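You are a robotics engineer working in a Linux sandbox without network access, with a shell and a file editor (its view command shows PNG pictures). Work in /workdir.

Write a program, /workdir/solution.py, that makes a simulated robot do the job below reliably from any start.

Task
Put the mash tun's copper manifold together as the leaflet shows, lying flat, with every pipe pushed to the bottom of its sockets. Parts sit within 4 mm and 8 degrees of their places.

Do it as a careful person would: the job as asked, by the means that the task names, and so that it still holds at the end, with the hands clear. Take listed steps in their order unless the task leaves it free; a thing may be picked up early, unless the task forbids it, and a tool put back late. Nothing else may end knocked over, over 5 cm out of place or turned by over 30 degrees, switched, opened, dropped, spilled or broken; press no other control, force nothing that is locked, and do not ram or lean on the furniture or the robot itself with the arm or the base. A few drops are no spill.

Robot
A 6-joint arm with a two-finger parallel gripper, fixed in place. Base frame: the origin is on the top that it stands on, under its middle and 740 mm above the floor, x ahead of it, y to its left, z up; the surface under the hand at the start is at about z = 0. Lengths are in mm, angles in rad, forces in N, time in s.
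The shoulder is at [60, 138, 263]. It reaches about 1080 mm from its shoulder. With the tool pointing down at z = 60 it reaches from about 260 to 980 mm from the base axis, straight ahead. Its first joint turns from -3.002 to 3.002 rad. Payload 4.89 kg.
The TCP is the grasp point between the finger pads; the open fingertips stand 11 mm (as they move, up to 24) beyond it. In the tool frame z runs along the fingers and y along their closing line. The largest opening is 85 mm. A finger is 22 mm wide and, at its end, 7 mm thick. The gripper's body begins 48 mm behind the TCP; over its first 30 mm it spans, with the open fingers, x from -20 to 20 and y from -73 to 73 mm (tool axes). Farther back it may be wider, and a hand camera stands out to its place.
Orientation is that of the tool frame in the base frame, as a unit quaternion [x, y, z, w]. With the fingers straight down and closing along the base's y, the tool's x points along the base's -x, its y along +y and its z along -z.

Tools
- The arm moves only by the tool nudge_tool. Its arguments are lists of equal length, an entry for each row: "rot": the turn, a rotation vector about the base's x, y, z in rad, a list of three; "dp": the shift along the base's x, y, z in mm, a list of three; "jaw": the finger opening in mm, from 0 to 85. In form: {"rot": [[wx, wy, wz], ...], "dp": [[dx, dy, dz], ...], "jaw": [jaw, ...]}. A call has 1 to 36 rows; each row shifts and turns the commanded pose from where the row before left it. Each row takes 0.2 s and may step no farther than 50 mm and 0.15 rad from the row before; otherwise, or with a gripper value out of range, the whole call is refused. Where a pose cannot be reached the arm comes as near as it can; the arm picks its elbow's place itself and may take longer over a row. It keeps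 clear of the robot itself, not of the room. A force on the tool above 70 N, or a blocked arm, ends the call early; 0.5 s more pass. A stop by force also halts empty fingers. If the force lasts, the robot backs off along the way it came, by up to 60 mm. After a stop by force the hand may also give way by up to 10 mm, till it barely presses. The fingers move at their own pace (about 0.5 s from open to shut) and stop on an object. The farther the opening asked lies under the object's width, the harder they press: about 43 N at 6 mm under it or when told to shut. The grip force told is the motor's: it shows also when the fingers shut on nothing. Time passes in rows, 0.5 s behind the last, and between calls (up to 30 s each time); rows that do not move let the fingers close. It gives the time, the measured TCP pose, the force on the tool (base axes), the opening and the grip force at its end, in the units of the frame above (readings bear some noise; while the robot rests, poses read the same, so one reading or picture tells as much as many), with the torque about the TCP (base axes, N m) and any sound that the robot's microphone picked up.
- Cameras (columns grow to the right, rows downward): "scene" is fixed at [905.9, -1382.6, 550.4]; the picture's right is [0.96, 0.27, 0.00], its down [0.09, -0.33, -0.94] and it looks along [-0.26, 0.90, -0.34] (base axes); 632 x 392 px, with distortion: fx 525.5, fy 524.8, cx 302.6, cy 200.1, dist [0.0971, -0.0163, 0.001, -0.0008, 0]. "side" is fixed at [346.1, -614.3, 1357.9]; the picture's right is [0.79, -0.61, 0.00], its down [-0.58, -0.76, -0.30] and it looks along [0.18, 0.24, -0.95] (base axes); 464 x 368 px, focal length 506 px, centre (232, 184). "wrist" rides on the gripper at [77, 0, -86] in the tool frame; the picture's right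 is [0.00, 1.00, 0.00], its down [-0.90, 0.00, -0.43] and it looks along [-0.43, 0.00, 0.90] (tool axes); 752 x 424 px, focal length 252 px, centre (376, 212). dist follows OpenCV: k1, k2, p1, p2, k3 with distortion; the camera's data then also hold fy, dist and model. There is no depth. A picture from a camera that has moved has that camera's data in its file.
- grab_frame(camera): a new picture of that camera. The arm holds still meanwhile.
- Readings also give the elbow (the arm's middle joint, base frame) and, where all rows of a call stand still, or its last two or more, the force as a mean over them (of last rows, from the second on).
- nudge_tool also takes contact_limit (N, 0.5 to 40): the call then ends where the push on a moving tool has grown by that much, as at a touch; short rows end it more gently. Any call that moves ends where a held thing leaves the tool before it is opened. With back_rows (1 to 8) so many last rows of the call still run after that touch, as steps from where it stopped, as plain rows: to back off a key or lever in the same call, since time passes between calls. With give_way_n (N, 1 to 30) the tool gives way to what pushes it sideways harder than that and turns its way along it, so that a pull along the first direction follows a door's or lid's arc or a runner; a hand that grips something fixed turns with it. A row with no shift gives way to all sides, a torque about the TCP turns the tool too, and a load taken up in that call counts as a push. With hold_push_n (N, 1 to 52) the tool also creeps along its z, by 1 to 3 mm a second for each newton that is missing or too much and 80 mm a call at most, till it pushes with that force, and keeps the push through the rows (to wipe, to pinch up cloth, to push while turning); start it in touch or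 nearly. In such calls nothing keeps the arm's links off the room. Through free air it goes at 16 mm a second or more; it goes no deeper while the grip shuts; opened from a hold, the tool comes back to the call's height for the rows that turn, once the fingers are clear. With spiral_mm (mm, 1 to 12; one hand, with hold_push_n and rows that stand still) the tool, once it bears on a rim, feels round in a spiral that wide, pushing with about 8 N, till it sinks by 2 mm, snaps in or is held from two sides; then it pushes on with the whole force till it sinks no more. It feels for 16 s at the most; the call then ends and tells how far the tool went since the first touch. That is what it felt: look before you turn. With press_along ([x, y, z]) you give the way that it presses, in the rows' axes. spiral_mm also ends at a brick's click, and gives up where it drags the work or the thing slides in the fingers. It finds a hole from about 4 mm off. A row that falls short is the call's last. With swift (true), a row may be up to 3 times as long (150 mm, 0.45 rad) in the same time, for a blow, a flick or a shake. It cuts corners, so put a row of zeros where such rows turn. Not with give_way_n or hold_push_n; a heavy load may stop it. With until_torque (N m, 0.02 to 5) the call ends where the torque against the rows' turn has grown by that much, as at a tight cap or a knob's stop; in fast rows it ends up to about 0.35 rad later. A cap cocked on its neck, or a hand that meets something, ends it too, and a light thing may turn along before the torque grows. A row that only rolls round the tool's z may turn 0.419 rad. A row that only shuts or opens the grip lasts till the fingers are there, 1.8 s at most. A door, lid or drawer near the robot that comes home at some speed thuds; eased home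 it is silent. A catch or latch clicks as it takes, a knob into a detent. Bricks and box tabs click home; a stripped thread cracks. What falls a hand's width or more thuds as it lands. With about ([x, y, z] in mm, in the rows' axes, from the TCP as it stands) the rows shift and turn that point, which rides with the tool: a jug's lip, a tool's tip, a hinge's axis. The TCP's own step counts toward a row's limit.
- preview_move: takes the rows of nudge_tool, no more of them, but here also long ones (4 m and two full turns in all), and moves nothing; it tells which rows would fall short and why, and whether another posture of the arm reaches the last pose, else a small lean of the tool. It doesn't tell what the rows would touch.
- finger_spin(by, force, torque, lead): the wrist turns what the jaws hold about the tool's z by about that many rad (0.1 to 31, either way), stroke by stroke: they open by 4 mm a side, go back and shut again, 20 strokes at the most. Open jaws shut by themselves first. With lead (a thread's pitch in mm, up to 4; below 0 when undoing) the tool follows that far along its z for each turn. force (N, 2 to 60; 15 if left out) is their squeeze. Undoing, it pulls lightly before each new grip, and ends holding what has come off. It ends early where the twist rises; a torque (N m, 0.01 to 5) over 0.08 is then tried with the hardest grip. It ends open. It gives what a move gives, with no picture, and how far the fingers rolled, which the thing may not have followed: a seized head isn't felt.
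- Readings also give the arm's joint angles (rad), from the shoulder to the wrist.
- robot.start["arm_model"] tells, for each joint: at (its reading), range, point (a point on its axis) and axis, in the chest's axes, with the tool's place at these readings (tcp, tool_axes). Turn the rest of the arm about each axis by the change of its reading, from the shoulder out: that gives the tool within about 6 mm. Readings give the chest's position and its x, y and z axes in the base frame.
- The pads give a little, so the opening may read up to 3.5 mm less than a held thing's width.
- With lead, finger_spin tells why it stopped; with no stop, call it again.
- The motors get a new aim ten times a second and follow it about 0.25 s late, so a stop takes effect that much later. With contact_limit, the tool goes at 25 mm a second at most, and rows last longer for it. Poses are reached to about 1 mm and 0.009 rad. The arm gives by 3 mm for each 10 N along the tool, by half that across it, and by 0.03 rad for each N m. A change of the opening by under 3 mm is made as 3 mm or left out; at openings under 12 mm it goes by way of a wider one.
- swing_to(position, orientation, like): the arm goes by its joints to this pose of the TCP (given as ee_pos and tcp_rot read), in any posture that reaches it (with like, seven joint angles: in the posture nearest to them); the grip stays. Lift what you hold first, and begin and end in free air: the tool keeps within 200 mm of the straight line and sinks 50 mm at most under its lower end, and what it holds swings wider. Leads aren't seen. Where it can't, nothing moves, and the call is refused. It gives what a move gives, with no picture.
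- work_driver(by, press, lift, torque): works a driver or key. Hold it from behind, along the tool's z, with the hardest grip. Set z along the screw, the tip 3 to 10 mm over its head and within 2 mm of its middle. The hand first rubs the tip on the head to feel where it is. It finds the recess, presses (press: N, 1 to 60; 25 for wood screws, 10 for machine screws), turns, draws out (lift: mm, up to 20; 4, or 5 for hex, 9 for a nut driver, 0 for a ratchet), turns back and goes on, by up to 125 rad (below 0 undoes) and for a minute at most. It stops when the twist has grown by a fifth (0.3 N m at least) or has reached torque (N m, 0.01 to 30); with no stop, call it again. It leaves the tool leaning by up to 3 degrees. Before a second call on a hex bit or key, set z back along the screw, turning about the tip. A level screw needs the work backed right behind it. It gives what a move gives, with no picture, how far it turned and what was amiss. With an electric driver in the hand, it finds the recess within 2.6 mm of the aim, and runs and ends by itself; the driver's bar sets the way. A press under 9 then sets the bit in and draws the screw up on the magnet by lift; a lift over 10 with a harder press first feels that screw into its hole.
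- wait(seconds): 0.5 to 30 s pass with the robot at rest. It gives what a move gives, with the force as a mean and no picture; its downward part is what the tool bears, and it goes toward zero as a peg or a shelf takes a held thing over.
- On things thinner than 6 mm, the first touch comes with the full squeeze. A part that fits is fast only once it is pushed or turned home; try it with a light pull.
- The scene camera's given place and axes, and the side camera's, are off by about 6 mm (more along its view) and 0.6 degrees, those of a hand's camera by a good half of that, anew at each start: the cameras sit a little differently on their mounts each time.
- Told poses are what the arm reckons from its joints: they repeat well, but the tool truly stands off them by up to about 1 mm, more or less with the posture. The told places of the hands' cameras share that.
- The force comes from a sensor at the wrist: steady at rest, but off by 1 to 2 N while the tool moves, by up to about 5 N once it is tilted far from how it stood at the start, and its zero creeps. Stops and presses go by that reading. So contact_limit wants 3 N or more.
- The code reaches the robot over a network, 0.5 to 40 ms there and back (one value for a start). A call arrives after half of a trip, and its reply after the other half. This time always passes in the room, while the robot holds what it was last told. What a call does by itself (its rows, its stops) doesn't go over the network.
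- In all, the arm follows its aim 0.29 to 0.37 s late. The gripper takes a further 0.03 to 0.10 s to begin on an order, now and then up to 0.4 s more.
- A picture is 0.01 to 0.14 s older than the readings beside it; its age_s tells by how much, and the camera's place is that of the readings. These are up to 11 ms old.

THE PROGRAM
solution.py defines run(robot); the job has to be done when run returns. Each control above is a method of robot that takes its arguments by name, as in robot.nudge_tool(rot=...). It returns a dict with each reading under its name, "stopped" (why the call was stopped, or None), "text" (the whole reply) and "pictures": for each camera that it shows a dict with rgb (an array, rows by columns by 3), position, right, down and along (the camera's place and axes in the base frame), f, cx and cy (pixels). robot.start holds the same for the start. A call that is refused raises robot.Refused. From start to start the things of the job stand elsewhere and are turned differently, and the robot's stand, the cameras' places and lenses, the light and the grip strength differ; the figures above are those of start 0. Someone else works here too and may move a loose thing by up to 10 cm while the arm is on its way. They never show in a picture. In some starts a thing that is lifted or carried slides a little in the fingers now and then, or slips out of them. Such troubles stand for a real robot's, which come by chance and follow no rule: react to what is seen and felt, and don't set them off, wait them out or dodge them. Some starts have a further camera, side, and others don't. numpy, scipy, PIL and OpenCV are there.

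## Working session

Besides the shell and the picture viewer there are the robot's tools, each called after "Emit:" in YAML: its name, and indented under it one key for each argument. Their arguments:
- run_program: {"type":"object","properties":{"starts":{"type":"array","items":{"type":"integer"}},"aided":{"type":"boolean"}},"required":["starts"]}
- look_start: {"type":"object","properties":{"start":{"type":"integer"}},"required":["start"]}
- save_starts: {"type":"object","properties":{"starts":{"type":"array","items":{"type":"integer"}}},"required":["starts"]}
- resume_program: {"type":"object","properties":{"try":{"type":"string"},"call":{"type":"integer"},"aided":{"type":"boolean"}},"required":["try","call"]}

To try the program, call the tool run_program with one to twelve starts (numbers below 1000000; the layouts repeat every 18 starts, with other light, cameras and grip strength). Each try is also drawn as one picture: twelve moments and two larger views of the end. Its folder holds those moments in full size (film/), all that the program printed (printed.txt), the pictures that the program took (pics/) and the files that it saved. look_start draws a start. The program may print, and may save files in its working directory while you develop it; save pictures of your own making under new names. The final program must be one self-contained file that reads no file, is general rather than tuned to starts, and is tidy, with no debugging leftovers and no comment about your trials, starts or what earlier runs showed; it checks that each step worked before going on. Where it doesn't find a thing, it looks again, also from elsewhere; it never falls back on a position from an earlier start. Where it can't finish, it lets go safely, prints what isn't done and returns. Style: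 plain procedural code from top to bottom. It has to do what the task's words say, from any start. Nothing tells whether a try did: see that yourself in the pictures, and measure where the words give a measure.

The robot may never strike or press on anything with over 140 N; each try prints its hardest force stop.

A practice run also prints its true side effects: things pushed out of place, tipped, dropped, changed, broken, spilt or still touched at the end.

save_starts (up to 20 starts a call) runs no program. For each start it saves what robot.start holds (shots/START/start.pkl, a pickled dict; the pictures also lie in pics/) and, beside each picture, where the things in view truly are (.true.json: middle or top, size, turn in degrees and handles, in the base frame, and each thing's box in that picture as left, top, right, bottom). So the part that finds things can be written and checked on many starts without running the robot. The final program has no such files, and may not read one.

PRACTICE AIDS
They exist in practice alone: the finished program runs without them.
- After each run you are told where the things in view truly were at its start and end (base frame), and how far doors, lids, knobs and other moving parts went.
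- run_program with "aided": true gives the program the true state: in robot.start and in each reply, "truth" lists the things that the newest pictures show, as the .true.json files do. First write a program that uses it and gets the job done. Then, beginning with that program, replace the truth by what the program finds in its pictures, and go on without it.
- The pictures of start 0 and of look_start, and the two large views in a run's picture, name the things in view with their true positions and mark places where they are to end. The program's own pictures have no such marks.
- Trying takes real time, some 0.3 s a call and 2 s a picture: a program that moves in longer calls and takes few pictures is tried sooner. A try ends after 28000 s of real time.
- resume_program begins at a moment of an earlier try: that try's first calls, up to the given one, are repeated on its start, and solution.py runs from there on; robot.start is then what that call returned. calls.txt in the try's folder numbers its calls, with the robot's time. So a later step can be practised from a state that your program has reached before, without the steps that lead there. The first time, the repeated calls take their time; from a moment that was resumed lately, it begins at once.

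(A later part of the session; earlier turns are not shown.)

```bash
cd /workdir; mkdir -p dev; cat > dev/base.py <<'EOF'
import numpy as np, cv2
from scipy.spatial.transform import Rotation as Rot

class S: pass
Z=np.array([0,0,1.0])
def unit(v):
    v=np.asarray(v,float); return v/np.linalg.norm(v)
def frame(z,x):
    z=unit(z); x=np.asarray(x,float); x=unit(x-z*(x@z)); return np.column_stack([x,np.cross(z,x),z])
def rv(v): return Rot.from_rotvec(v).as_matrix()
def init(robot):
    S.robot=robot; S.r=robot.start
    S.p=np.array(S.r['ee_pos'],float); S.R=Rot.from_quat(S.r['tcp_rot']).as_matrix(); S.jaw=min(85,S.r['grip_width'])
def meas():
    return np.array(S.r['ee_pos'],float), Rot.from_quat(S.r['tcp_rot']).as_matrix()
def show(tag=''):
    r=S.r; p,R=meas()
    print(tag,'t',r['time'],'p',r['ee_pos'],'err',np.round(p-S.p,1),np.round(Rot.from_matrix(R@S.R.T).as_rotvec(),3),'F',r['contact_force'],'T',r['torque'],'w',r['grip_width'],r['finger_force'],'stop',r['stopped'],'q',r['joint angles'])
    ex=[l for l in r['text'].split('\n') if l.split(':')[0] not in ('time','ee_pos','tcp_rot','contact_force','torque','grip_width','finger_force','joint angles','elbow','chest position','chest axes','truth')]
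    if ex: print('    ',' | '.join(ex)[:600])
def go(p=None,R=None,jaw=None,step=40,astep=0.14,**kw):
    p=S.p if p is None else np.asarray(p,float); R=S.R if R is None else R
    if jaw is not None: S.jaw=jaw
    d=p-S.p; w=Rot.from_matrix(R@S.R.T).as_rotvec()
    n=int(max(1,np.ceil(np.linalg.norm(d)/step),np.ceil(np.linalg.norm(w)/astep)))
    k=0
    while k<n:
        m=min(36,n-k); k+=m
        S.r=S.robot.nudge_tool(rot=[(w/n).tolist()]*m,dp=[(d/n).tolist()]*m,jaw=[S.jaw]*m,**kw)
        if S.r['stopped']: break
    S.p=p.copy(); S.R=R.copy()
    return S.r
U=unit([1,-1,0]); V=unit([1,1,0])
def B(u,v,z): return U*u+V*v+Z*z
def toB(p): return np.array([p@U,p@V,p[2]])
EOF
cat > dev/e1.py <<'EOF'
def run(robot):
    init(robot); show()
    Rd=frame(-Z,-V)
    go(B(400,150,300),Rd); show('a'); print(list(S.r.keys()), list(S.r['pictures'].keys()))
    def camat(c,R):
        go(c-R@np.array([77,0,-86.]),R); show(); r=robot.grab_frame(camera='wrist'); print(r.keys(), r['text'])
    Rt=rv(U*np.radians(15))@Rd
    camat(B(600,200,330),Rt)
    camat(B(500,290,300),Rd)
    camat(B(600,290,300),Rd)
    camat(B(690,290,300),Rd)
    camat(B(600,250,230),Rd)
    camat(B(394,100,170),Rd)
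    camat(B(394,160,170),Rd)
    camat(B(640,120,170),Rd)
    camat(B(790,160,170),Rd)
    camat(B(830,240,230),Rd)
    go(B(600,150,300),Rd)
EOF
cat dev/base.py dev/e1.py > solution.py
```

```text
(no output)
```

Emit:
run_program:
  starts: [0]
  aided: true

```text
start 0: the program ran to its end; ended at 21 s after 22 calls; force stops 0; side effects: none; picture: runs/002_start0/film.png
truly, at the start (base frame, mm): four-way tee middle [677.0, -368.0, 22.0], turned -180.0 degrees; drilled pipe middle [450.0, -37.0, 17.0], turned -45.0 degrees; stop end middle [364.0, -123.0, 19.0], turned -45.0 degrees; drilled pipe middle [485.0, -72.0, 17.0], turned -45.0 degrees; stop end middle [400.0, -159.0, 19.0], turned -45.0 degrees; drilled pipe middle [521.0, -108.0, 17.0], turned -45.0 degrees; stop end middle [435.0, -194.0, 19.0], turned -45.0 degrees; short pipe middle [781.0, -350.0, 17.0], turned 45.0 degrees; elbow middle [558.0, -347.0, 13.0], turned -70.0 degrees; short pipe middle [816.0, -315.0, 17.0], turned 45.0 degrees; elbow middle [711.0, -476.0, 13.0], turned 51.0 degrees; riser pipe middle [881.0, -380.0, 59.0], turned -45.0 degrees; hose tail middle [945.0, -312.0, 26.0], turned 83.0 degrees; fluted roller middle [344.0, 145.0, 23.0], turned -135.0 degrees; grist tray middle [309.0, -9.0, 20.0], turned -45.0 degrees; crank middle [241.0, 63.0, 11.0], turned 45.0 degrees
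truly, at the end (base frame, mm): four-way tee middle [677.0, -368.0, 22.0], turned -180.0 degrees; drilled pipe middle [450.0, -37.0, 17.0], turned -45.0 degrees; stop end middle [364.0, -123.0, 19.0], turned -45.0 degrees; drilled pipe middle [485.0, -72.0, 17.0], turned -45.0 degrees; stop end middle [400.0, -159.0, 19.0], turned -45.0 degrees; drilled pipe middle [521.0, -108.0, 17.0], turned -45.0 degrees; stop end middle [435.0, -194.0, 19.0], turned -45.0 degrees; short pipe middle [781.0, -350.0, 17.0], turned 45.0 degrees; elbow middle [558.0, -347.0, 13.0], turned -70.0 degrees; short pipe middle [816.0, -315.0, 17.0], turned 45.0 degrees; elbow middle [711.0, -476.0, 13.0], turned 51.0 degrees; riser pipe middle [881.0, -380.0, 59.0], turned -45.0 degrees; hose tail middle [945.0, -312.0, 26.0], turned 83.0 degrees; leaflet middle [767.0, -59.0, 133.0], turned -43.0 degrees
 -0.001  0.   ] F [-0.3, 0.5, 0.0] T [-0.08, -0.05, -0.01] w 85.2 0.0 stop None q [-0.468, 0.457, 0.0, 1.613, 2.07, 1.569, -1.253]
     joints allow a turn about the tool's z of: [4.189, -1.745]
dict_keys(['stopped', 'text', 'taken', 'truth', 'pictures']) taken
 t 8.8 p [747.8, -229.0, 214.3] err [ 0.4 -0.6  0.3] [ 0.003 -0.001  0.   ] F [-0.4, 0.7, -0.1] T [-0.1, -0.05, 0.0] w 85.2 0.0 stop None q [-0.508, 0.63, 0.0, 1.333, 1.962, 1.569, -1.295]
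     joints allow a turn about the tool's z of: [4.363, -1.745]
dict_keys(['stopped', 'text', 'taken', 'truth', 'pictures']) taken
 t 10.3 p [655.9, -193.3, 144.2] err [ 0.4 -0.3  0.2] [ 0.002 -0.004  0.   ] F [-0.2, 0.7, -0.1] T [-0.1, -0.04, 0.0] w 85.2 0.2 stop None q [-0.531, 0.51, 0.0, 1.745, 2.258, 1.569, -1.316]
     joints allow a turn about the tool's z of: [4.363, -1.745]
dict_keys(['stopped', 'text', 'taken', 'truth', 'pictures']) taken
 t 12.4 p [403.7, -153.2, 83.9] err [-0.1  0.2 -0.1] [-0.    -0.004  0.   ] F [-0.1, 0.5, -0.5] T [-0.07, 0.0, 0.01] w 85.2 0.2 stop None q [-0.787, 0.195, 0.0, 2.503, 2.702, 1.567, -1.573]
     joints allow a turn about the tool's z of: [4.538, -1.396]
dict_keys(['stopped', 'text', 'taken', 'truth', 'pictures']) taken
 t 13.6 p [446.0, -110.5, 83.6] err [-0.2  0.5 -0.4] [-0.001  0.002 -0.001] F [0.0, 0.0, -0.9] T [0.02, 0.0, 0.03] w 85.2 0.2 stop None q [-0.618, 0.243, 0.0, 2.431, 2.674, 1.573, -1.405]
     joints allow a turn about the tool's z of: [4.363, -1.571]
dict_keys(['stopped', 'text', 'taken', 'truth', 'pictures']) taken
 t 15.7 p [592.1, -312.8, 84.0] err [0.3 0.4 0. ] [ 0.003 -0.001  0.002] F [-0.5, 0.5, -1.5] T [-0.08, -0.07, 0.0] w 85.2 0.0 stop None q [-0.752, 0.593, 0.0, 1.805, 2.396, 1.569, -1.538]
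     joints allow a turn about the tool's z of: [4.538, -1.396]
dict_keys(['stopped', 'text', 'taken', 'truth', 'pictures']) taken
 t 17.2 p [726.4, -391.0, 83.8] err [ 0.2  0.  -0.2] [0.003 0.003 0.002] F [-0.6, 0.6, 0.2] T [-0.1, -0.07, -0.01] w 85.2 0.2 stop None q [-0.705, 0.883, 0.0, 1.243, 2.124, 1.571, -1.492]
     joints allow a turn about the tool's z of: [4.538, -1.571]
dict_keys(['stopped', 'text', 'taken', 'truth', 'pictures']) taken
 t 18.6 p [810.3, -362.1, 143.9] err [-0.8  0.6 -0.1] [0.    0.    0.002] F [-0.3, 1.1, -0.7] T [-0.15, -0.05, 0.0] w 85.2 0.1 stop None q [-0.611, 0.963, 0.0, 0.916, 1.88, 1.571, -1.398]
     joints allow a turn about the tool's z of: [4.363, -1.571]
dict_keys(['stopped', 'text', 'taken', 'truth', 'pictures']) taken
```

```bash
cd /workdir; ls -R runs/002_start0; head -20 runs/002_start0/printed.txt; cat runs/002_start0/calls.txt | head -5
```

```text
runs/002_start0:
calls.txt
film
film.png
pics
printed.txt
solution.py

runs/002_start0/film:
00_0s.png
01_0s.png
02_6s.png
03_6s.png
04_6s.png
05_12s.png
06_12s.png
07_19s.png
08_19s.png
09_19s.png
10_21s.png
11_21s.png

runs/002_start0/pics:
000_scene.json
000_scene.png
000_side.json
000_side.png
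000_wrist.json
000_wrist.png
003_wrist.json
003_wrist.png
006_wrist.json
006_wrist.png
008_wrist.json
008_wrist.png
010_wrist.json
010_wrist.png
012_wrist.json
012_wrist.png
015_wrist.json
015_wrist.png
017_wrist.json
017_wrist.png
019_wrist.json
019_wrist.png
021_wrist.json
021_wrist.png
024_wrist.json
024_wrist.png
 t 0.0 p [442.9, 134.7, 289.5] err [0. 0. 0.] [0. 0. 0.] F [0.0, 0.0, 0.0] T [0.0, 0.0, 0.0] w 85.2 0.0 stop None q [0.002, -0.188, 0.0, 2.149, 1.962, 1.571, 0.002]
a t 2.5 p [388.8, -176.8, 299.4] err [-0.1 -0.  -0.6] [0. 0. 0.] F [-0.1, 0.9, -0.7] T [-0.12, 0.0, -0.01] w 85.2 0.1 stop None q [-0.86, -0.291, 0.0, 2.196, 1.906, 1.571, -1.646]
     joints allow a turn about the tool's z of: [4.712, -1.396]
['stopped', 'text', 'time', 'ee_pos', 'tcp_rot', 'contact_force', 'torque', 'grip_width', 'finger_force', 'joint angles', 'elbow', "joints allow a turn about the tool's z of", 'chest position', 'chest axes', 'truth', 'pictures'] []
 t 4.6 p [634.1, -213.7, 266.7] err [ 0.1  0.8 -0.2] [-0.     0.005  0.002] F [-0.3, 0.5, -0.4] T [-0.06, -0.04, -0.05] w 85.2 0.0 stop None q [-0.681, 0.293, 0.0, 1.731, 2.047, 1.314, -1.466]
     joints allow a turn about the tool's z of: [4.538, -1.571]
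dict_keys(['stopped', 'text', 'taken', 'truth', 'pictures']) taken
 t 6.1 p [613.4, -94.0, 213.5] err [ 0.3  0.  -0.5] [-0.003  0.003  0.   ] F [-0.4, -0.3, -0.7] T [0.06, -0.07, 0.0] w 85.2 0.1 stop None q [-0.408, 0.281, 0.0, 1.871, 2.152, 1.574, -1.196]
     joints allow a turn about the tool's z of: [4.189, -1.745]
dict_keys(['stopped', 'text', 'taken', 'truth', 'pictures']) taken
 t 7.5 p [684.3, -164.5, 214.3] err [0.5 0.3 0.3] [ 0.003 -0.001  0.   ] F [-0.3, 0.5, 0.0] T [-0.08, -0.05, -0.01] w 85.2 0.0 stop None q [-0.468, 0.457, 0.0, 1.613, 2.07, 1.569, -1.253]
     joints allow a turn about the tool's z of: [4.189, -1.745]
dict_keys(['stopped', 'text', 'taken', 'truth', 'pictures']) taken
 t 8.8 p [747.8, -229.0, 214.3] err [ 0.4 -0.6  0.3] [ 0.003 -0.001  0.   ] F [-0.4, 0.7, -0.1] T [-0.1, -0.05, 0.0] w 85.2 0.0 stop None q [-0.508, 0.63, 0.0, 1.333, 1.962, 1.569, -1.295]
     joints allow a turn about the tool's z of: [4.363, -1.745]
dict_keys(['stopped', 'text', 'taken', 'truth', 'pictures']) taken
 t 10.3 p [655.9, -193.3, 144.2] err [ 0.4 -0.3  0.2] [ 0.002 -0.004  0.   ] F [-0.2, 0.7, -0.1] T [-0.1, -0.04, 0.0] w 85.2 0.2 stop None q [-0.531, 0.51, 0.0, 1.745, 2.258, 1.569, -1.316]
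     joints allow a turn about the tool's z of: [4.363, -1.745]
dict_keys(['stopped', 'text', 'taken', 'truth', 'pictures']) taken
 t 12.4 p [403.7, -153.2, 83.9] err [-0.1  0.2 -0.1] [-0.    -0.004  0.   ] F [-0.1, 0.5, -0.5] T [-0.07, 0.0, 0.01] w 85.2 0.2 stop None q [-0.787, 0.195, 0.0, 2.503, 2.702, 1.567, -1.573]
1 2.5 s nudge_tool
2 4.6 s nudge_tool
3 4.6 s grab_frame
4 6.1 s nudge_tool
5 6.2 s grab_frame
```

```bash
cd /workdir; python3 -c "
import cv2, numpy as np
d='runs/002_start0/pics/'
def L(n,s=1): return cv2.resize(cv2.imread(d+n+'_wrist.png'),None,fx=s,fy=s,interpolation=cv2.INTER_CUBIC)
cv2.imwrite('tmp/a.png',np.vstack([np.hstack([L('003'),L('006')]),np.hstack([L('008'),L('010')]),np.hstack([L('012'),L('015')]),np.hstack([L('017'),L('019')]),np.hstack([L('021'),L('024')])]))
"
```

```text
(no output)
```

View /workdir/tmp/a.png

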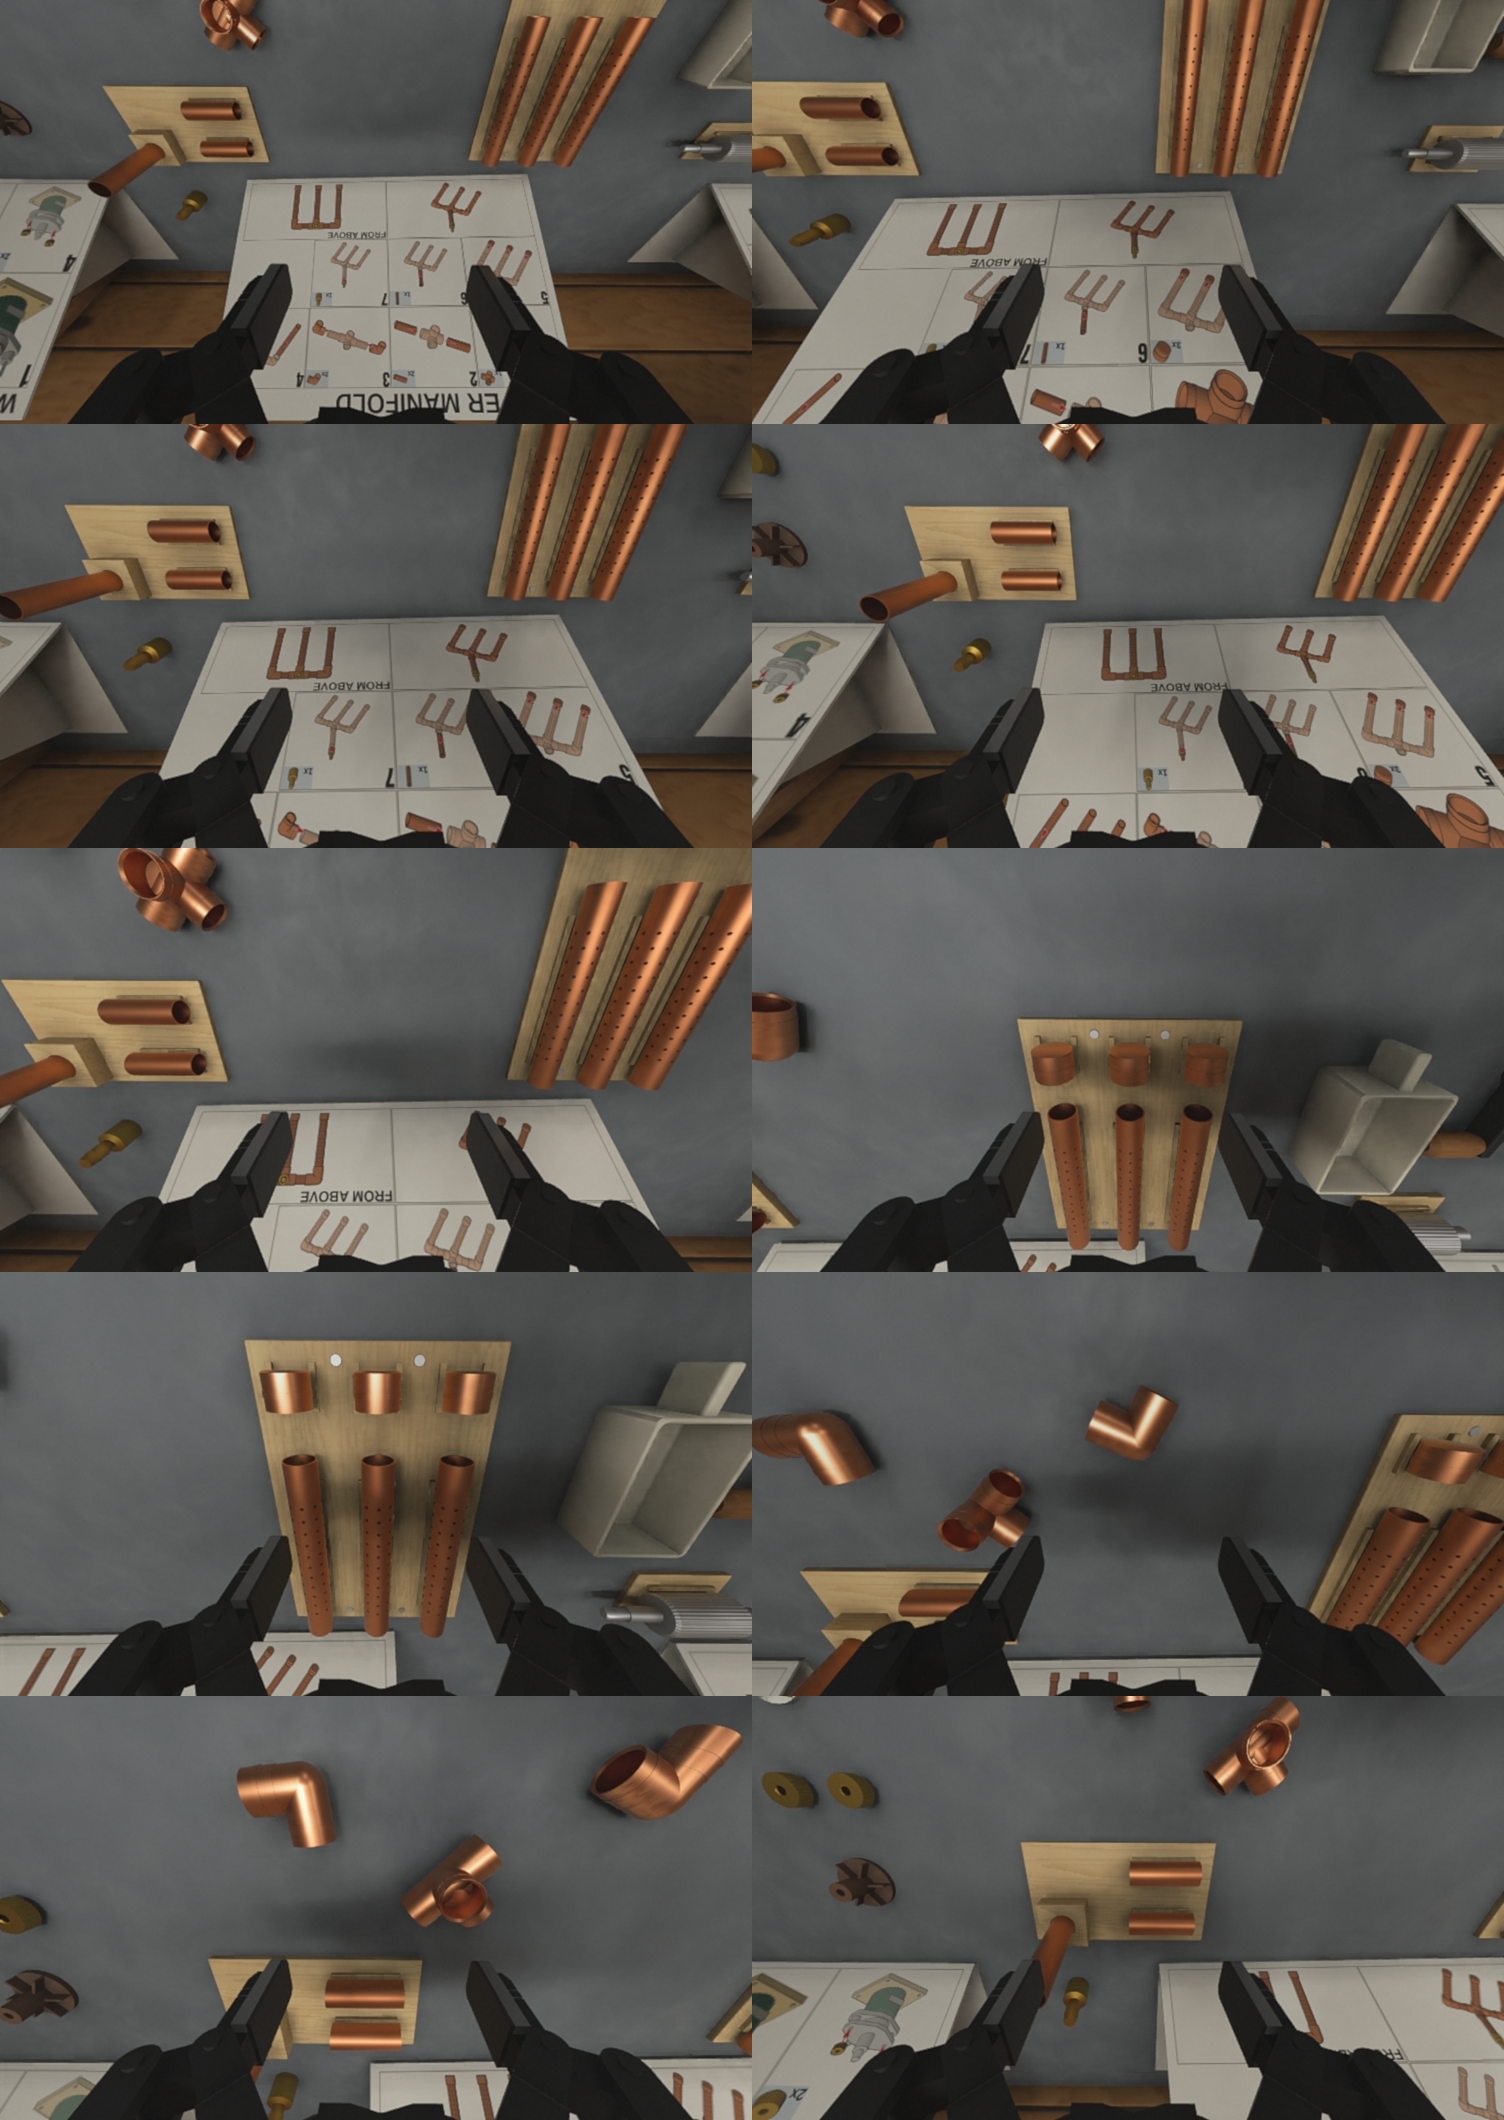

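```bash
cd /workdir; cat > dev/e1.py <<'EOF'
def run(robot):
    init(robot); show()
    Rd=frame(-Z,-V)
    go(B(400,150,300),Rd)
    def camat(c,R):
        go(c-R@np.array([77,0,-86.]),R); show(); r=robot.grab_frame(camera='wrist')
    Rt=rv(U*np.radians(20))@Rd
    for u,v,z in ((480,400,340),(600,400,340),(700,400,340),(680,330,240),(520,330,240)):
        camat(B(u,v,z),Rt)
    go(B(600,150,300),Rd)
    # close-ups
    for c in (B(739,218-70,125),B(739-10,218-20,150),B(639,149-50,115),B(394,120,130),B(800,250,135)):
        go(np.r_[S.p[:2],150]); p=c-Rd@np.array([77,0,-86.]); go(np.r_[p[:2],150]); camat(c+Z*25,Rd)
    go(B(600,150,300),Rd)
    R=frame(-Z,V)
    go(B(394,200,120),R); show();robot.grab_frame(camera='wrist')
    go(B(394,170,70),R); show();robot.grab_frame(camera='wrist')
    go(B(394,100,300),R)
    R=frame(-Z,U)
    go(B(330,-40,150),R); show();robot.grab_frame(camera='wrist')
    go(B(330,100,250),R); show();robot.grab_frame(camera='wrist')
EOF
cat dev/base.py dev/e1.py > solution.py
```

```text
(no output)
```

Emit:
run_program:
  starts: [0]

```text
start 0: the program ran to its end; ended at 47 s after 42 calls; force stops 0; side effects: none; picture: runs/003_start0/film.png
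truly, at the start (base frame, mm): four-way tee middle [677.0, -368.0, 22.0], turned -180.0 degrees; drilled pipe middle [450.0, -37.0, 17.0], turned -45.0 degrees; stop end middle [364.0, -123.0, 19.0], turned -45.0 degrees; drilled pipe middle [485.0, -72.0, 17.0], turned -45.0 degrees; stop end middle [400.0, -159.0, 19.0], turned -45.0 degrees; drilled pipe middle [521.0, -108.0, 17.0], turned -45.0 degrees; stop end middle [435.0, -194.0, 19.0], turned -45.0 degrees; short pipe middle [781.0, -350.0, 17.0], turned 45.0 degrees; elbow middle [558.0, -347.0, 13.0], turned -70.0 degrees; short pipe middle [816.0, -315.0, 17.0], turned 45.0 degrees; elbow middle [711.0, -476.0, 13.0], turned 51.0 degrees; riser pipe middle [881.0, -380.0, 59.0], turned -45.0 degrees; hose tail middle [945.0, -312.0, 26.0], turned 83.0 degrees; fluted roller middle [344.0, 145.0, 23.0], turned -135.0 degrees; grist tray middle [309.0, -9.0, 20.0], turned -45.0 degrees; crank middle [241.0, 63.0, 11.0], turned 45.0 degrees
truly, at the end (base frame, mm): four-way tee middle [677.0, -368.0, 22.0], turned -180.0 degrees; drilled pipe middle [450.0, -37.0, 17.0], turned -45.0 degrees; stop end middle [364.0, -123.0, 19.0], turned -45.0 degrees; drilled pipe middle [485.0, -72.0, 17.0], turned -45.0 degrees; stop end middle [400.0, -159.0, 19.0], turned -45.0 degrees; drilled pipe middle [521.0, -108.0, 17.0], turned -45.0 degrees; stop end middle [435.0, -194.0, 19.0], turned -45.0 degrees; short pipe middle [781.0, -350.0, 17.0], turned 45.0 degrees; elbow middle [558.0, -347.0, 13.0], turned -70.0 degrees; short pipe middle [816.0, -315.0, 17.0], turned 45.0 degrees; elbow middle [711.0, -476.0, 13.0], turned 51.0 degrees; riser pipe middle [881.0, -380.0, 59.0], turned -45.0 degrees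; hose tail middle [945.0, -312.0, 26.0], turned 83.0 degrees; grist tray middle [309.0, -9.0, 20.0], turned -45.0 degrees; crank middle [241.0, 63.0, 11.0], turned 45.0 degrees; leaflet middle [767.0, -59.0, 133.0], turned -43.0 degrees
0.4, 0.2, -0.9] T [-0.03, -0.04, -0.01] w 85.2 0.1 stop None q [-0.716, 0.806, 0.0, 1.459, 2.265, 1.574, -1.501]
     joints allow a turn about the tool's z of: [4.538, -1.571]
 t 21.2 p [710.0, -320.7, 89.0] err [0.1 0.3 0. ] [-0.003  0.003  0.   ] F [-0.4, 0.4, 0.1] T [-0.05, -0.06, 0.0] w 85.2 0.0 stop None q [-0.644, 0.778, 0.0, 1.433, 2.211, 1.574, -1.429]
     joints allow a turn about the tool's z of: [4.363, -1.571]
 t 25.1 p [576.4, -327.5, 54.3] err [ 0.1 -0.1  0.3] [-0.003  0.003  0.   ] F [-0.3, 0.2, -1.3] T [-0.04, -0.03, 0.02] w 85.2 0.1 stop None q [-0.785, 0.641, 0.0, 1.833, 2.471, 1.574, -1.571]
     joints allow a turn about the tool's z of: [4.538, -1.396]
 t 29.8 p [418.6, -139.1, 69.1] err [0.7 0.2 0.1] [-0.003  0.003  0.   ] F [-0.2, 0.5, -0.6] T [-0.06, -0.02, 0.03] w 85.2 0.1 stop None q [-0.724, 0.264, 0.0, 2.485, 2.747, 1.574, -1.51]
     joints allow a turn about the tool's z of: [4.538, -1.396]
 t 35.1 p [798.0, -333.9, 74.4] err [1.1 0.6 0.4] [-0.003  0.003  0.   ] F [-0.6, 0.1, -0.5] T [0.0, -0.08, 0.02] w 85.2 0.0 stop None q [-0.59, 0.979, 0.0, 1.079, 2.058, 1.574, -1.377]
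     joints allow a turn about the tool's z of: [4.363, -1.571]
 t 40.8 p [479.8, -229.3, 214.2] err [ 59.8 -92.1  94.2] [ 1.000e-03 -2.000e-03 -1.646e+00] F [-0.8, -0.2, -0.7] T [0.05, -0.13, 0.01] w 85.2 0.0 stop None q [-0.784, 0.098, 0.0, 2.1, 2.199, 1.571, -3.065]
     out of reach, approached as far as the arm can: row 12 (row 12: joint 6 at its end (1 is at the shoulder); short by 12.0 mm and 0.14 rad) | joints allow a turn about the tool's z of: [6.109, 0.0]
 t 41.7 p [477.0, -232.4, 205.1] err [ 78.2 -74.  135.1] [-0.015 -0.006 -1.656] F [0.0, 0.8, -0.1] T [-0.1, 0.02, 0.01] w 85.2 0.1 stop None q [-0.787, 0.11, 0.0, 2.115, 2.229, 1.583, -3.058]
     out of reach, approached as far as the arm can: row 1 (row 1: joint 6 at its end (1 is at the shoulder); short by 19.0 mm and 0.0 rad) | joints allow a turn about the tool's z of: [6.109, 0.0]
 t 45.7 p [329.0, -289.7, 76.6] err [123.9 -28.1 -73.4] [ 0.005  0.017 -1.665] F [-0.1, 1.4, 0.1] T [-0.18, -0.02, 0.01] w 85.2 0.0 stop None q [-1.168, 0.257, 0.0, 2.442, 2.681, 1.573, -1.859]
     joints allow a turn about the tool's z of: [4.887, -1.047]
 t 47.4 p [428.7, -190.1, 176.8] err [124.6 -27.5 -73.2] [-0.004  0.014 -1.663] F [-0.6, 1.1, -0.7] T [-0.14, -0.07, -0.02] w 85.2 0.0 stop None q [-0.805, 0.023, 0.0, 2.3, 2.311, 1.573, -1.497]
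     joints allow a turn about the tool's z of: [4.538, -1.571]
```

```bash
cd /workdir; cat > dev/m.py <<'EOF'
import sys,glob,cv2,numpy as np
# montage: m.py run cols scale [rot] [idx...]
def mont(files,cols=2,s=1.0,out='tmp/a.png',crop=None,rot=False):
    ims=[]
    for f in files:
        im=cv2.imread(f)
        if crop: im=im[crop[1]:crop[3],crop[0]:crop[2]]
        if rot: im=im[::-1,::-1].copy()
        im=cv2.resize(im,None,fx=s,fy=s,interpolation=cv2.INTER_CUBIC if s>1 else cv2.INTER_AREA)
        cv2.putText(im,f.split('/')[-1][:-4],(3,14),0,0.5,(0,255,255),1)
        ims.append(im)
    h=max(i.shape[0] for i in ims); w=max(i.shape[1] for i in ims)
    ims=[cv2.copyMakeBorder(i,0,h-i.shape[0],0,w-i.shape[1],0) for i in ims]
    while len(ims)%cols: ims.append(np.zeros_like(ims[0]))
    cv2.imwrite(out,np.vstack([np.hstack(ims[r:r+cols]) for r in range(0,len(ims),cols)]))
EOF
python3 -c "
import sys; sys.path.insert(0,'dev')
from m import *
f=sorted(glob.glob('runs/003_start0/pics/*wrist.png')); print(f)
mont(f[1:6],2,1.3,rot=True)
mont(f[6:11],2,1.6,'tmp/b.png',crop=(150,0,600,330))
"
```

```text
['runs/003_start0/pics/000_wrist.png', 'runs/003_start0/pics/004_wrist.png', 'runs/003_start0/pics/006_wrist.png', 'runs/003_start0/pics/008_wrist.png', 'runs/003_start0/pics/010_wrist.png', 'runs/003_start0/pics/013_wrist.png', 'runs/003_start0/pics/019_wrist.png', 'runs/003_start0/pics/023_wrist.png', 'runs/003_start0/pics/028_wrist.png', 'runs/003_start0/pics/033_wrist.png', 'runs/003_start0/pics/038_wrist.png', 'runs/003_start0/pics/042_wrist.png', 'runs/003_start0/pics/044_wrist.png', 'runs/003_start0/pics/047_wrist.png', 'runs/003_start0/pics/050_wrist.png']
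```

View /workdir/tmp/a.png

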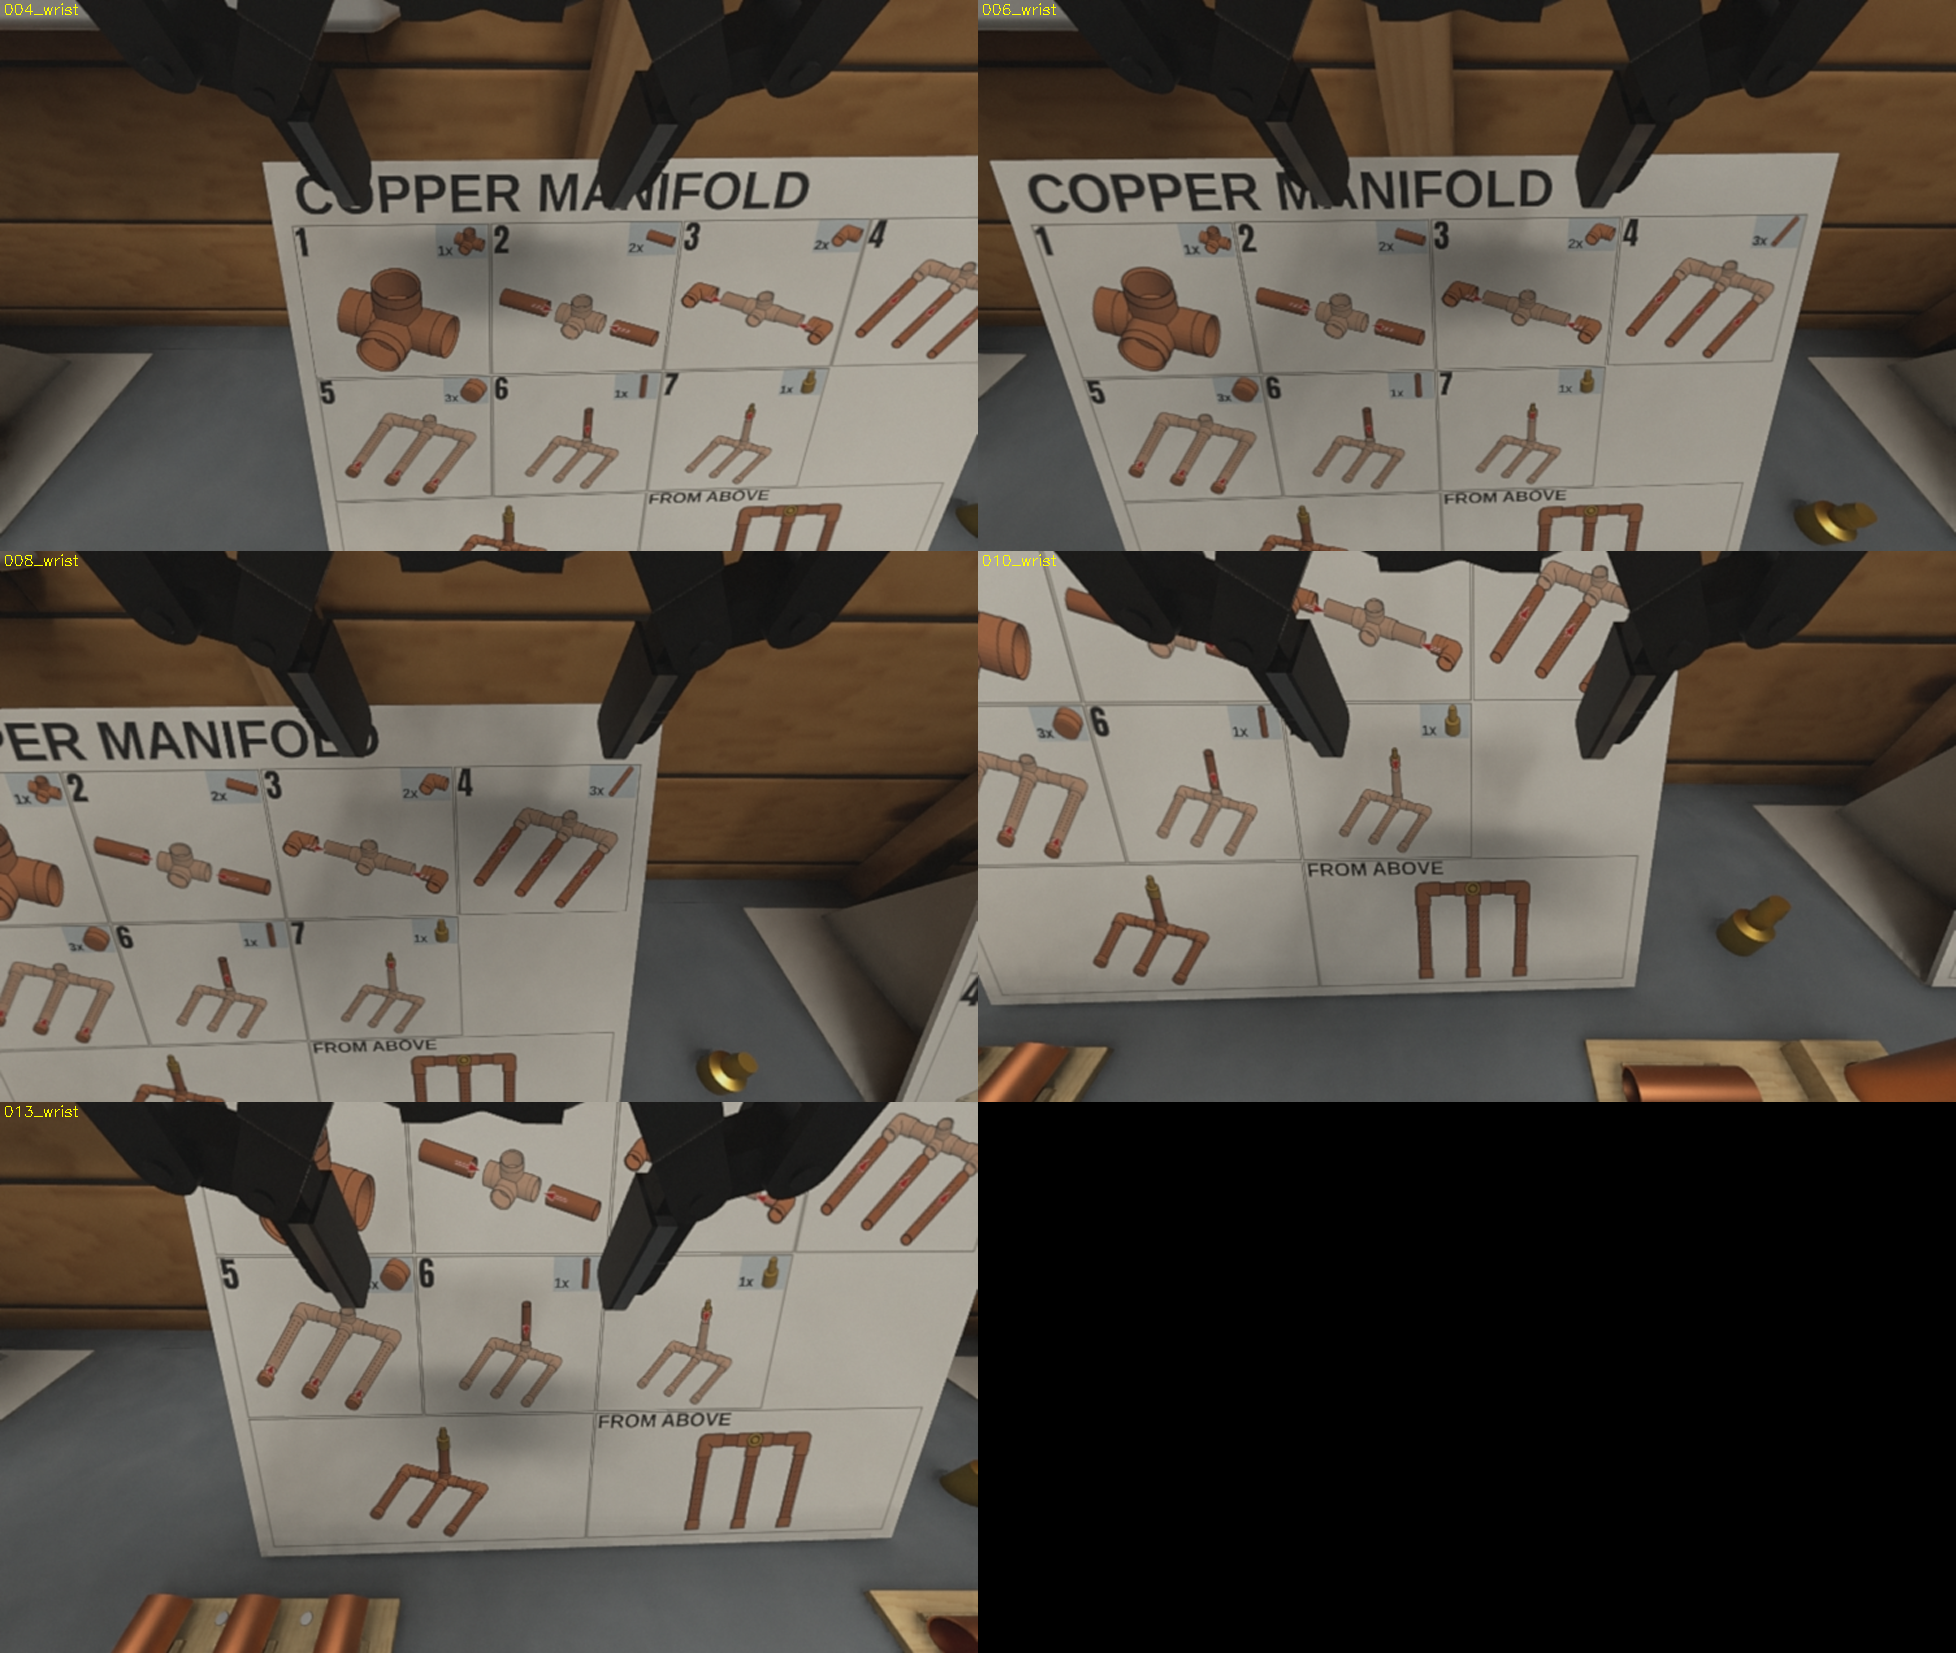

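View /workdir/tmp/b.png

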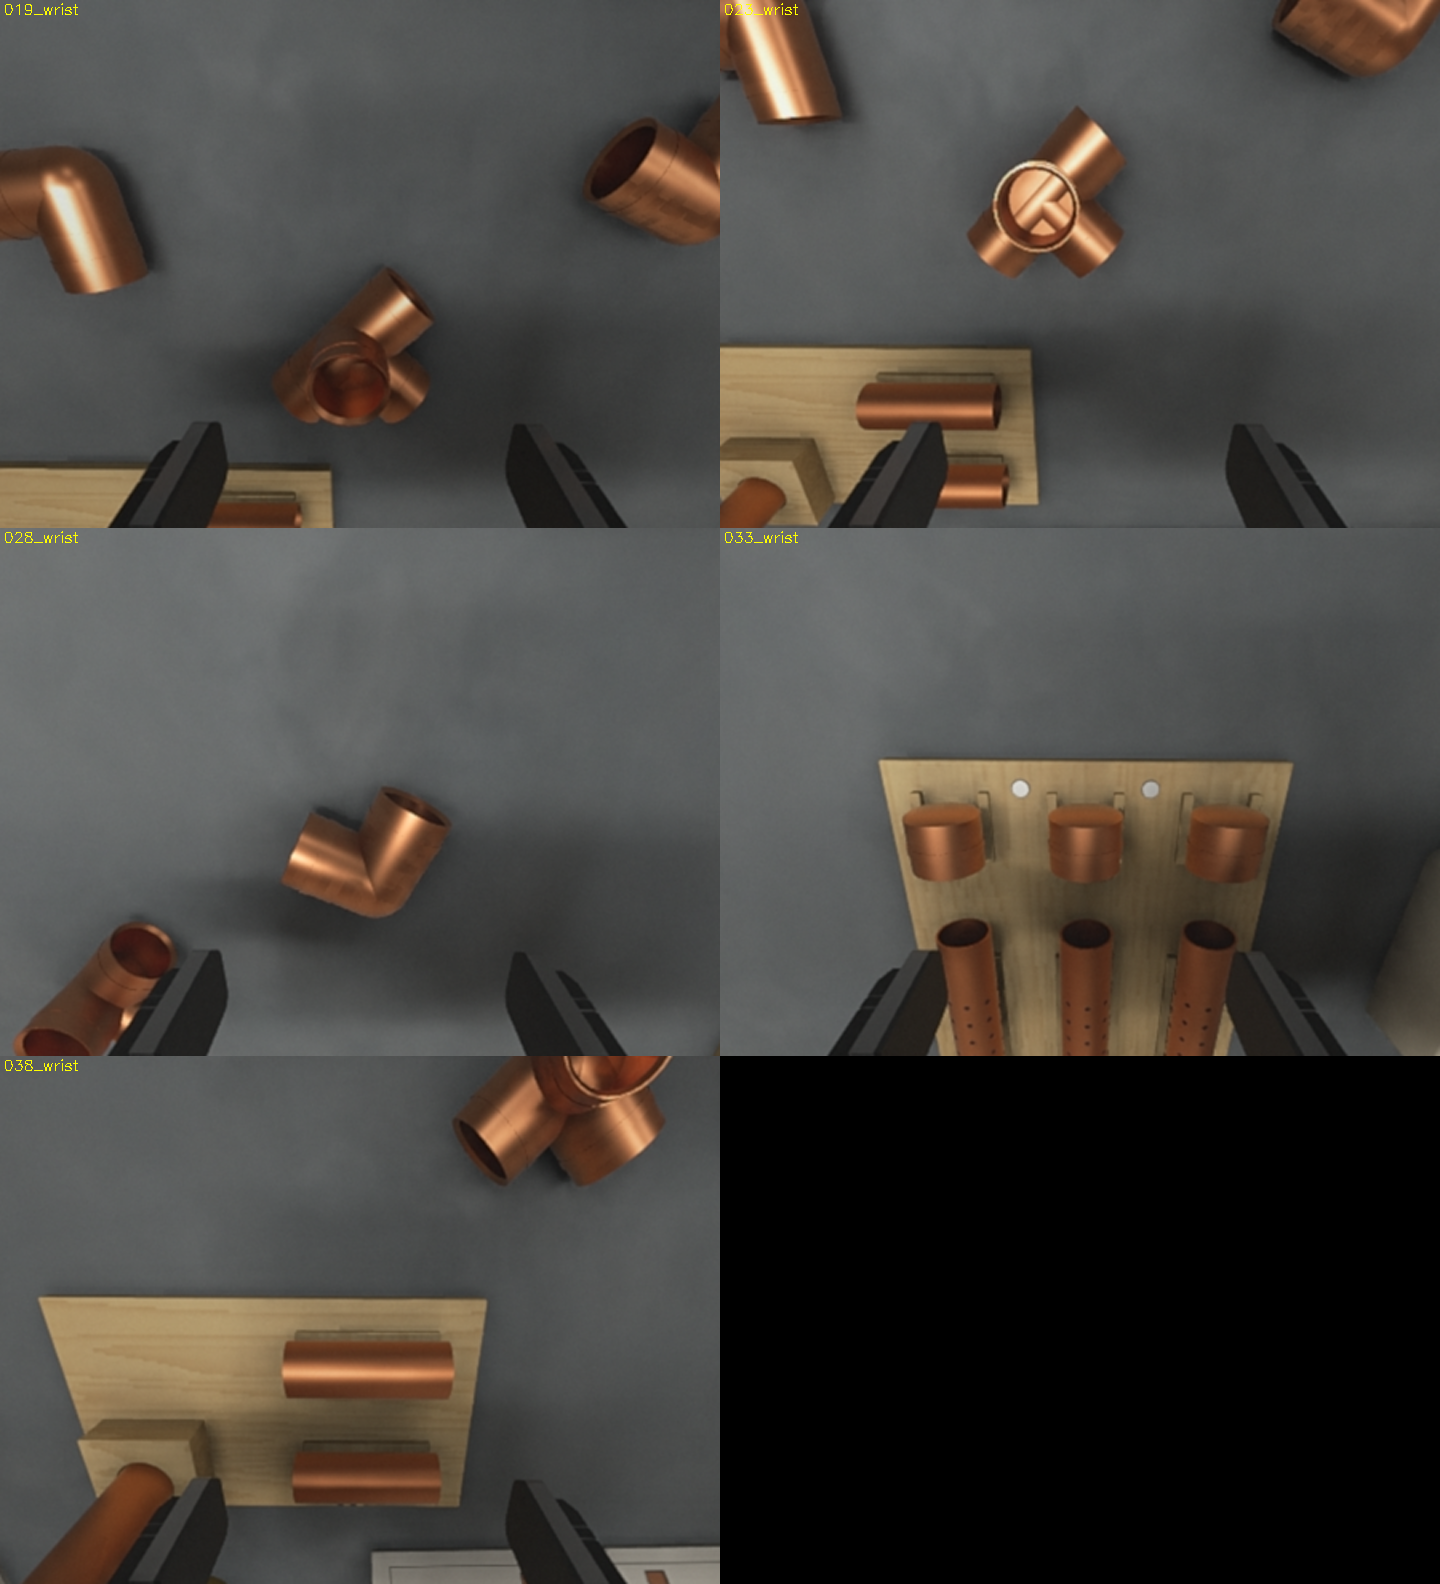

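```bash
cd /workdir; cat > dev/base.py <<'EOF'
import numpy as np, cv2
from scipy.spatial.transform import Rotation as Rot
np.set_printoptions(precision=2,suppress=True,linewidth=200)
class S: pass
Z=np.array([0,0,1.0])
def unit(v):
    v=np.asarray(v,float); return v/np.linalg.norm(v)
def frame(z,x):
    z=unit(z); x=np.asarray(x,float); x=unit(x-z*(x@z)); return np.column_stack([x,np.cross(z,x),z])
def rv(v): return Rot.from_rotvec(v).as_matrix()
def hd(a): return np.array([np.cos(a),np.sin(a),0.])
def ang(v): return np.arctan2(v[1],v[0])
def down(a): return frame(-Z,-hd(a))
def init(robot):
    S.robot=robot; S.r=robot.start
    S.p=np.array(S.r['ee_pos'],float); S.R=Rot.from_quat(S.r['tcp_rot']).as_matrix(); S.jaw=85 if S.r['finger_force']<5 else 0
def meas():
    return np.array(S.r['ee_pos'],float), Rot.from_quat(S.r['tcp_rot']).as_matrix()
def show(tag=''):
    r=S.r; p,R=meas()
    print(tag,'t',r['time'],'p',toB(p),'err',np.round(toB(p-S.p),1),np.round(toB(Rot.from_matrix(R@S.R.T).as_rotvec())*57.3,1),'F',toB(np.array(r['contact_force'])),'T',toB(np.array(r['torque'])),'w',r['grip_width'],r['finger_force'],'stop',r['stopped'])
    ex=[l for l in r['text'].split('\n') if l.split(':')[0] not in ('time','ee_pos','tcp_rot','contact_force','torque','grip_width','finger_force','joint angles','elbow','chest position','chest axes','truth',"joints allow a turn about the tool's z of")]
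    if ex: print('    ',' | '.join(ex)[:600])
def wrap(a): return (a+np.pi)%(2*np.pi)-np.pi
def go(p=None,R=None,jaw=None,step=40,astep=0.14,hold=0,**kw):
    p=S.p if p is None else np.asarray(p,float); R=S.R if R is None else R
    if jaw is not None: S.jaw=jaw
    d=p-S.p; w=Rot.from_matrix(R@S.R.T).as_rotvec()
    th=np.linalg.norm(w)
    if th>1 and abs(w[2])>0.95*th:
        q=S.r['joint angles']; q6=q[6]-w[2]+wrap(ang(p)-ang(S.p))
        if abs(q6)>3.0: w=w*(1-2*np.pi/th)
    n=int(max(1,np.ceil(np.linalg.norm(d)/step),np.ceil(np.linalg.norm(w)/astep)))
    rows=[((w/n).tolist(),(d/n).tolist())]*n+[([0,0,0],[0,0,0])]*hold
    for k in range(0,len(rows),36):
        rr=rows[k:k+36]
        S.r=S.robot.nudge_tool(rot=[a for a,b in rr],dp=[b for a,b in rr],jaw=[S.jaw]*len(rr),**kw)
        if S.r['stopped']: break
    S.p=p.copy(); S.R=R.copy()
    if S.r['stopped'] or kw: S.p=meas()[0]
    return S.r
U=unit([1,-1,0]); V=unit([1,1,0])
def B(u,v,z): return U*u+V*v+Z*z
def toB(p): return np.array([p@U,p@V,p[2]])
def truth(names=None,cam='side'):
    r=S.robot.grab_frame(camera=cam)
    T=r['truth']; T=T['things'] if isinstance(T,dict) else T
    if names:
        print('   TRUE',' ; '.join('%s %s y%d t%d'%(t['name'][:6],np.round(toB(np.array(t['centre'])),0),t['yaw'],t['tilt']) for t in T if t['name'] in names))
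    return T
EOF
cat > dev/e1.py <<'EOF'
def run(robot):
    init(robot); show()
    print(robot.start['truth'])
    N=('four-way tee','short pipe')
    R=down(ang(U))
    go(B(500,200,250),R,jaw=45)
    go(B(799.7,304.8,100)); go(B(799.7,304.8,31)); show('at pipe')
    go(jaw=0); show('grip')
    go(B(799.7,304.8,100)); show('up'); robot.grab_frame(camera='wrist')
    c=np.array([677,-376.5,27.])
    X=np.array([1.,0,0])
    go(c+X*70+Z*60,down(np.pi*-1+1e-3))
    show(); robot.grab_frame(camera='wrist')
    go(c+X*66); show('front'); robot.grab_frame(camera='wrist'); truth(N,'scene')
    for i in range(8):
        go(S.p-X*3,step=1.5,hold=2); show('push'); truth(N,'wrist')
    go(S.p+Z*30,step=10); show('lift'); truth(N,'wrist');truth(N,'scene')
EOF
cat dev/base.py dev/e1.py > solution.py
```

```text
(no output)
```

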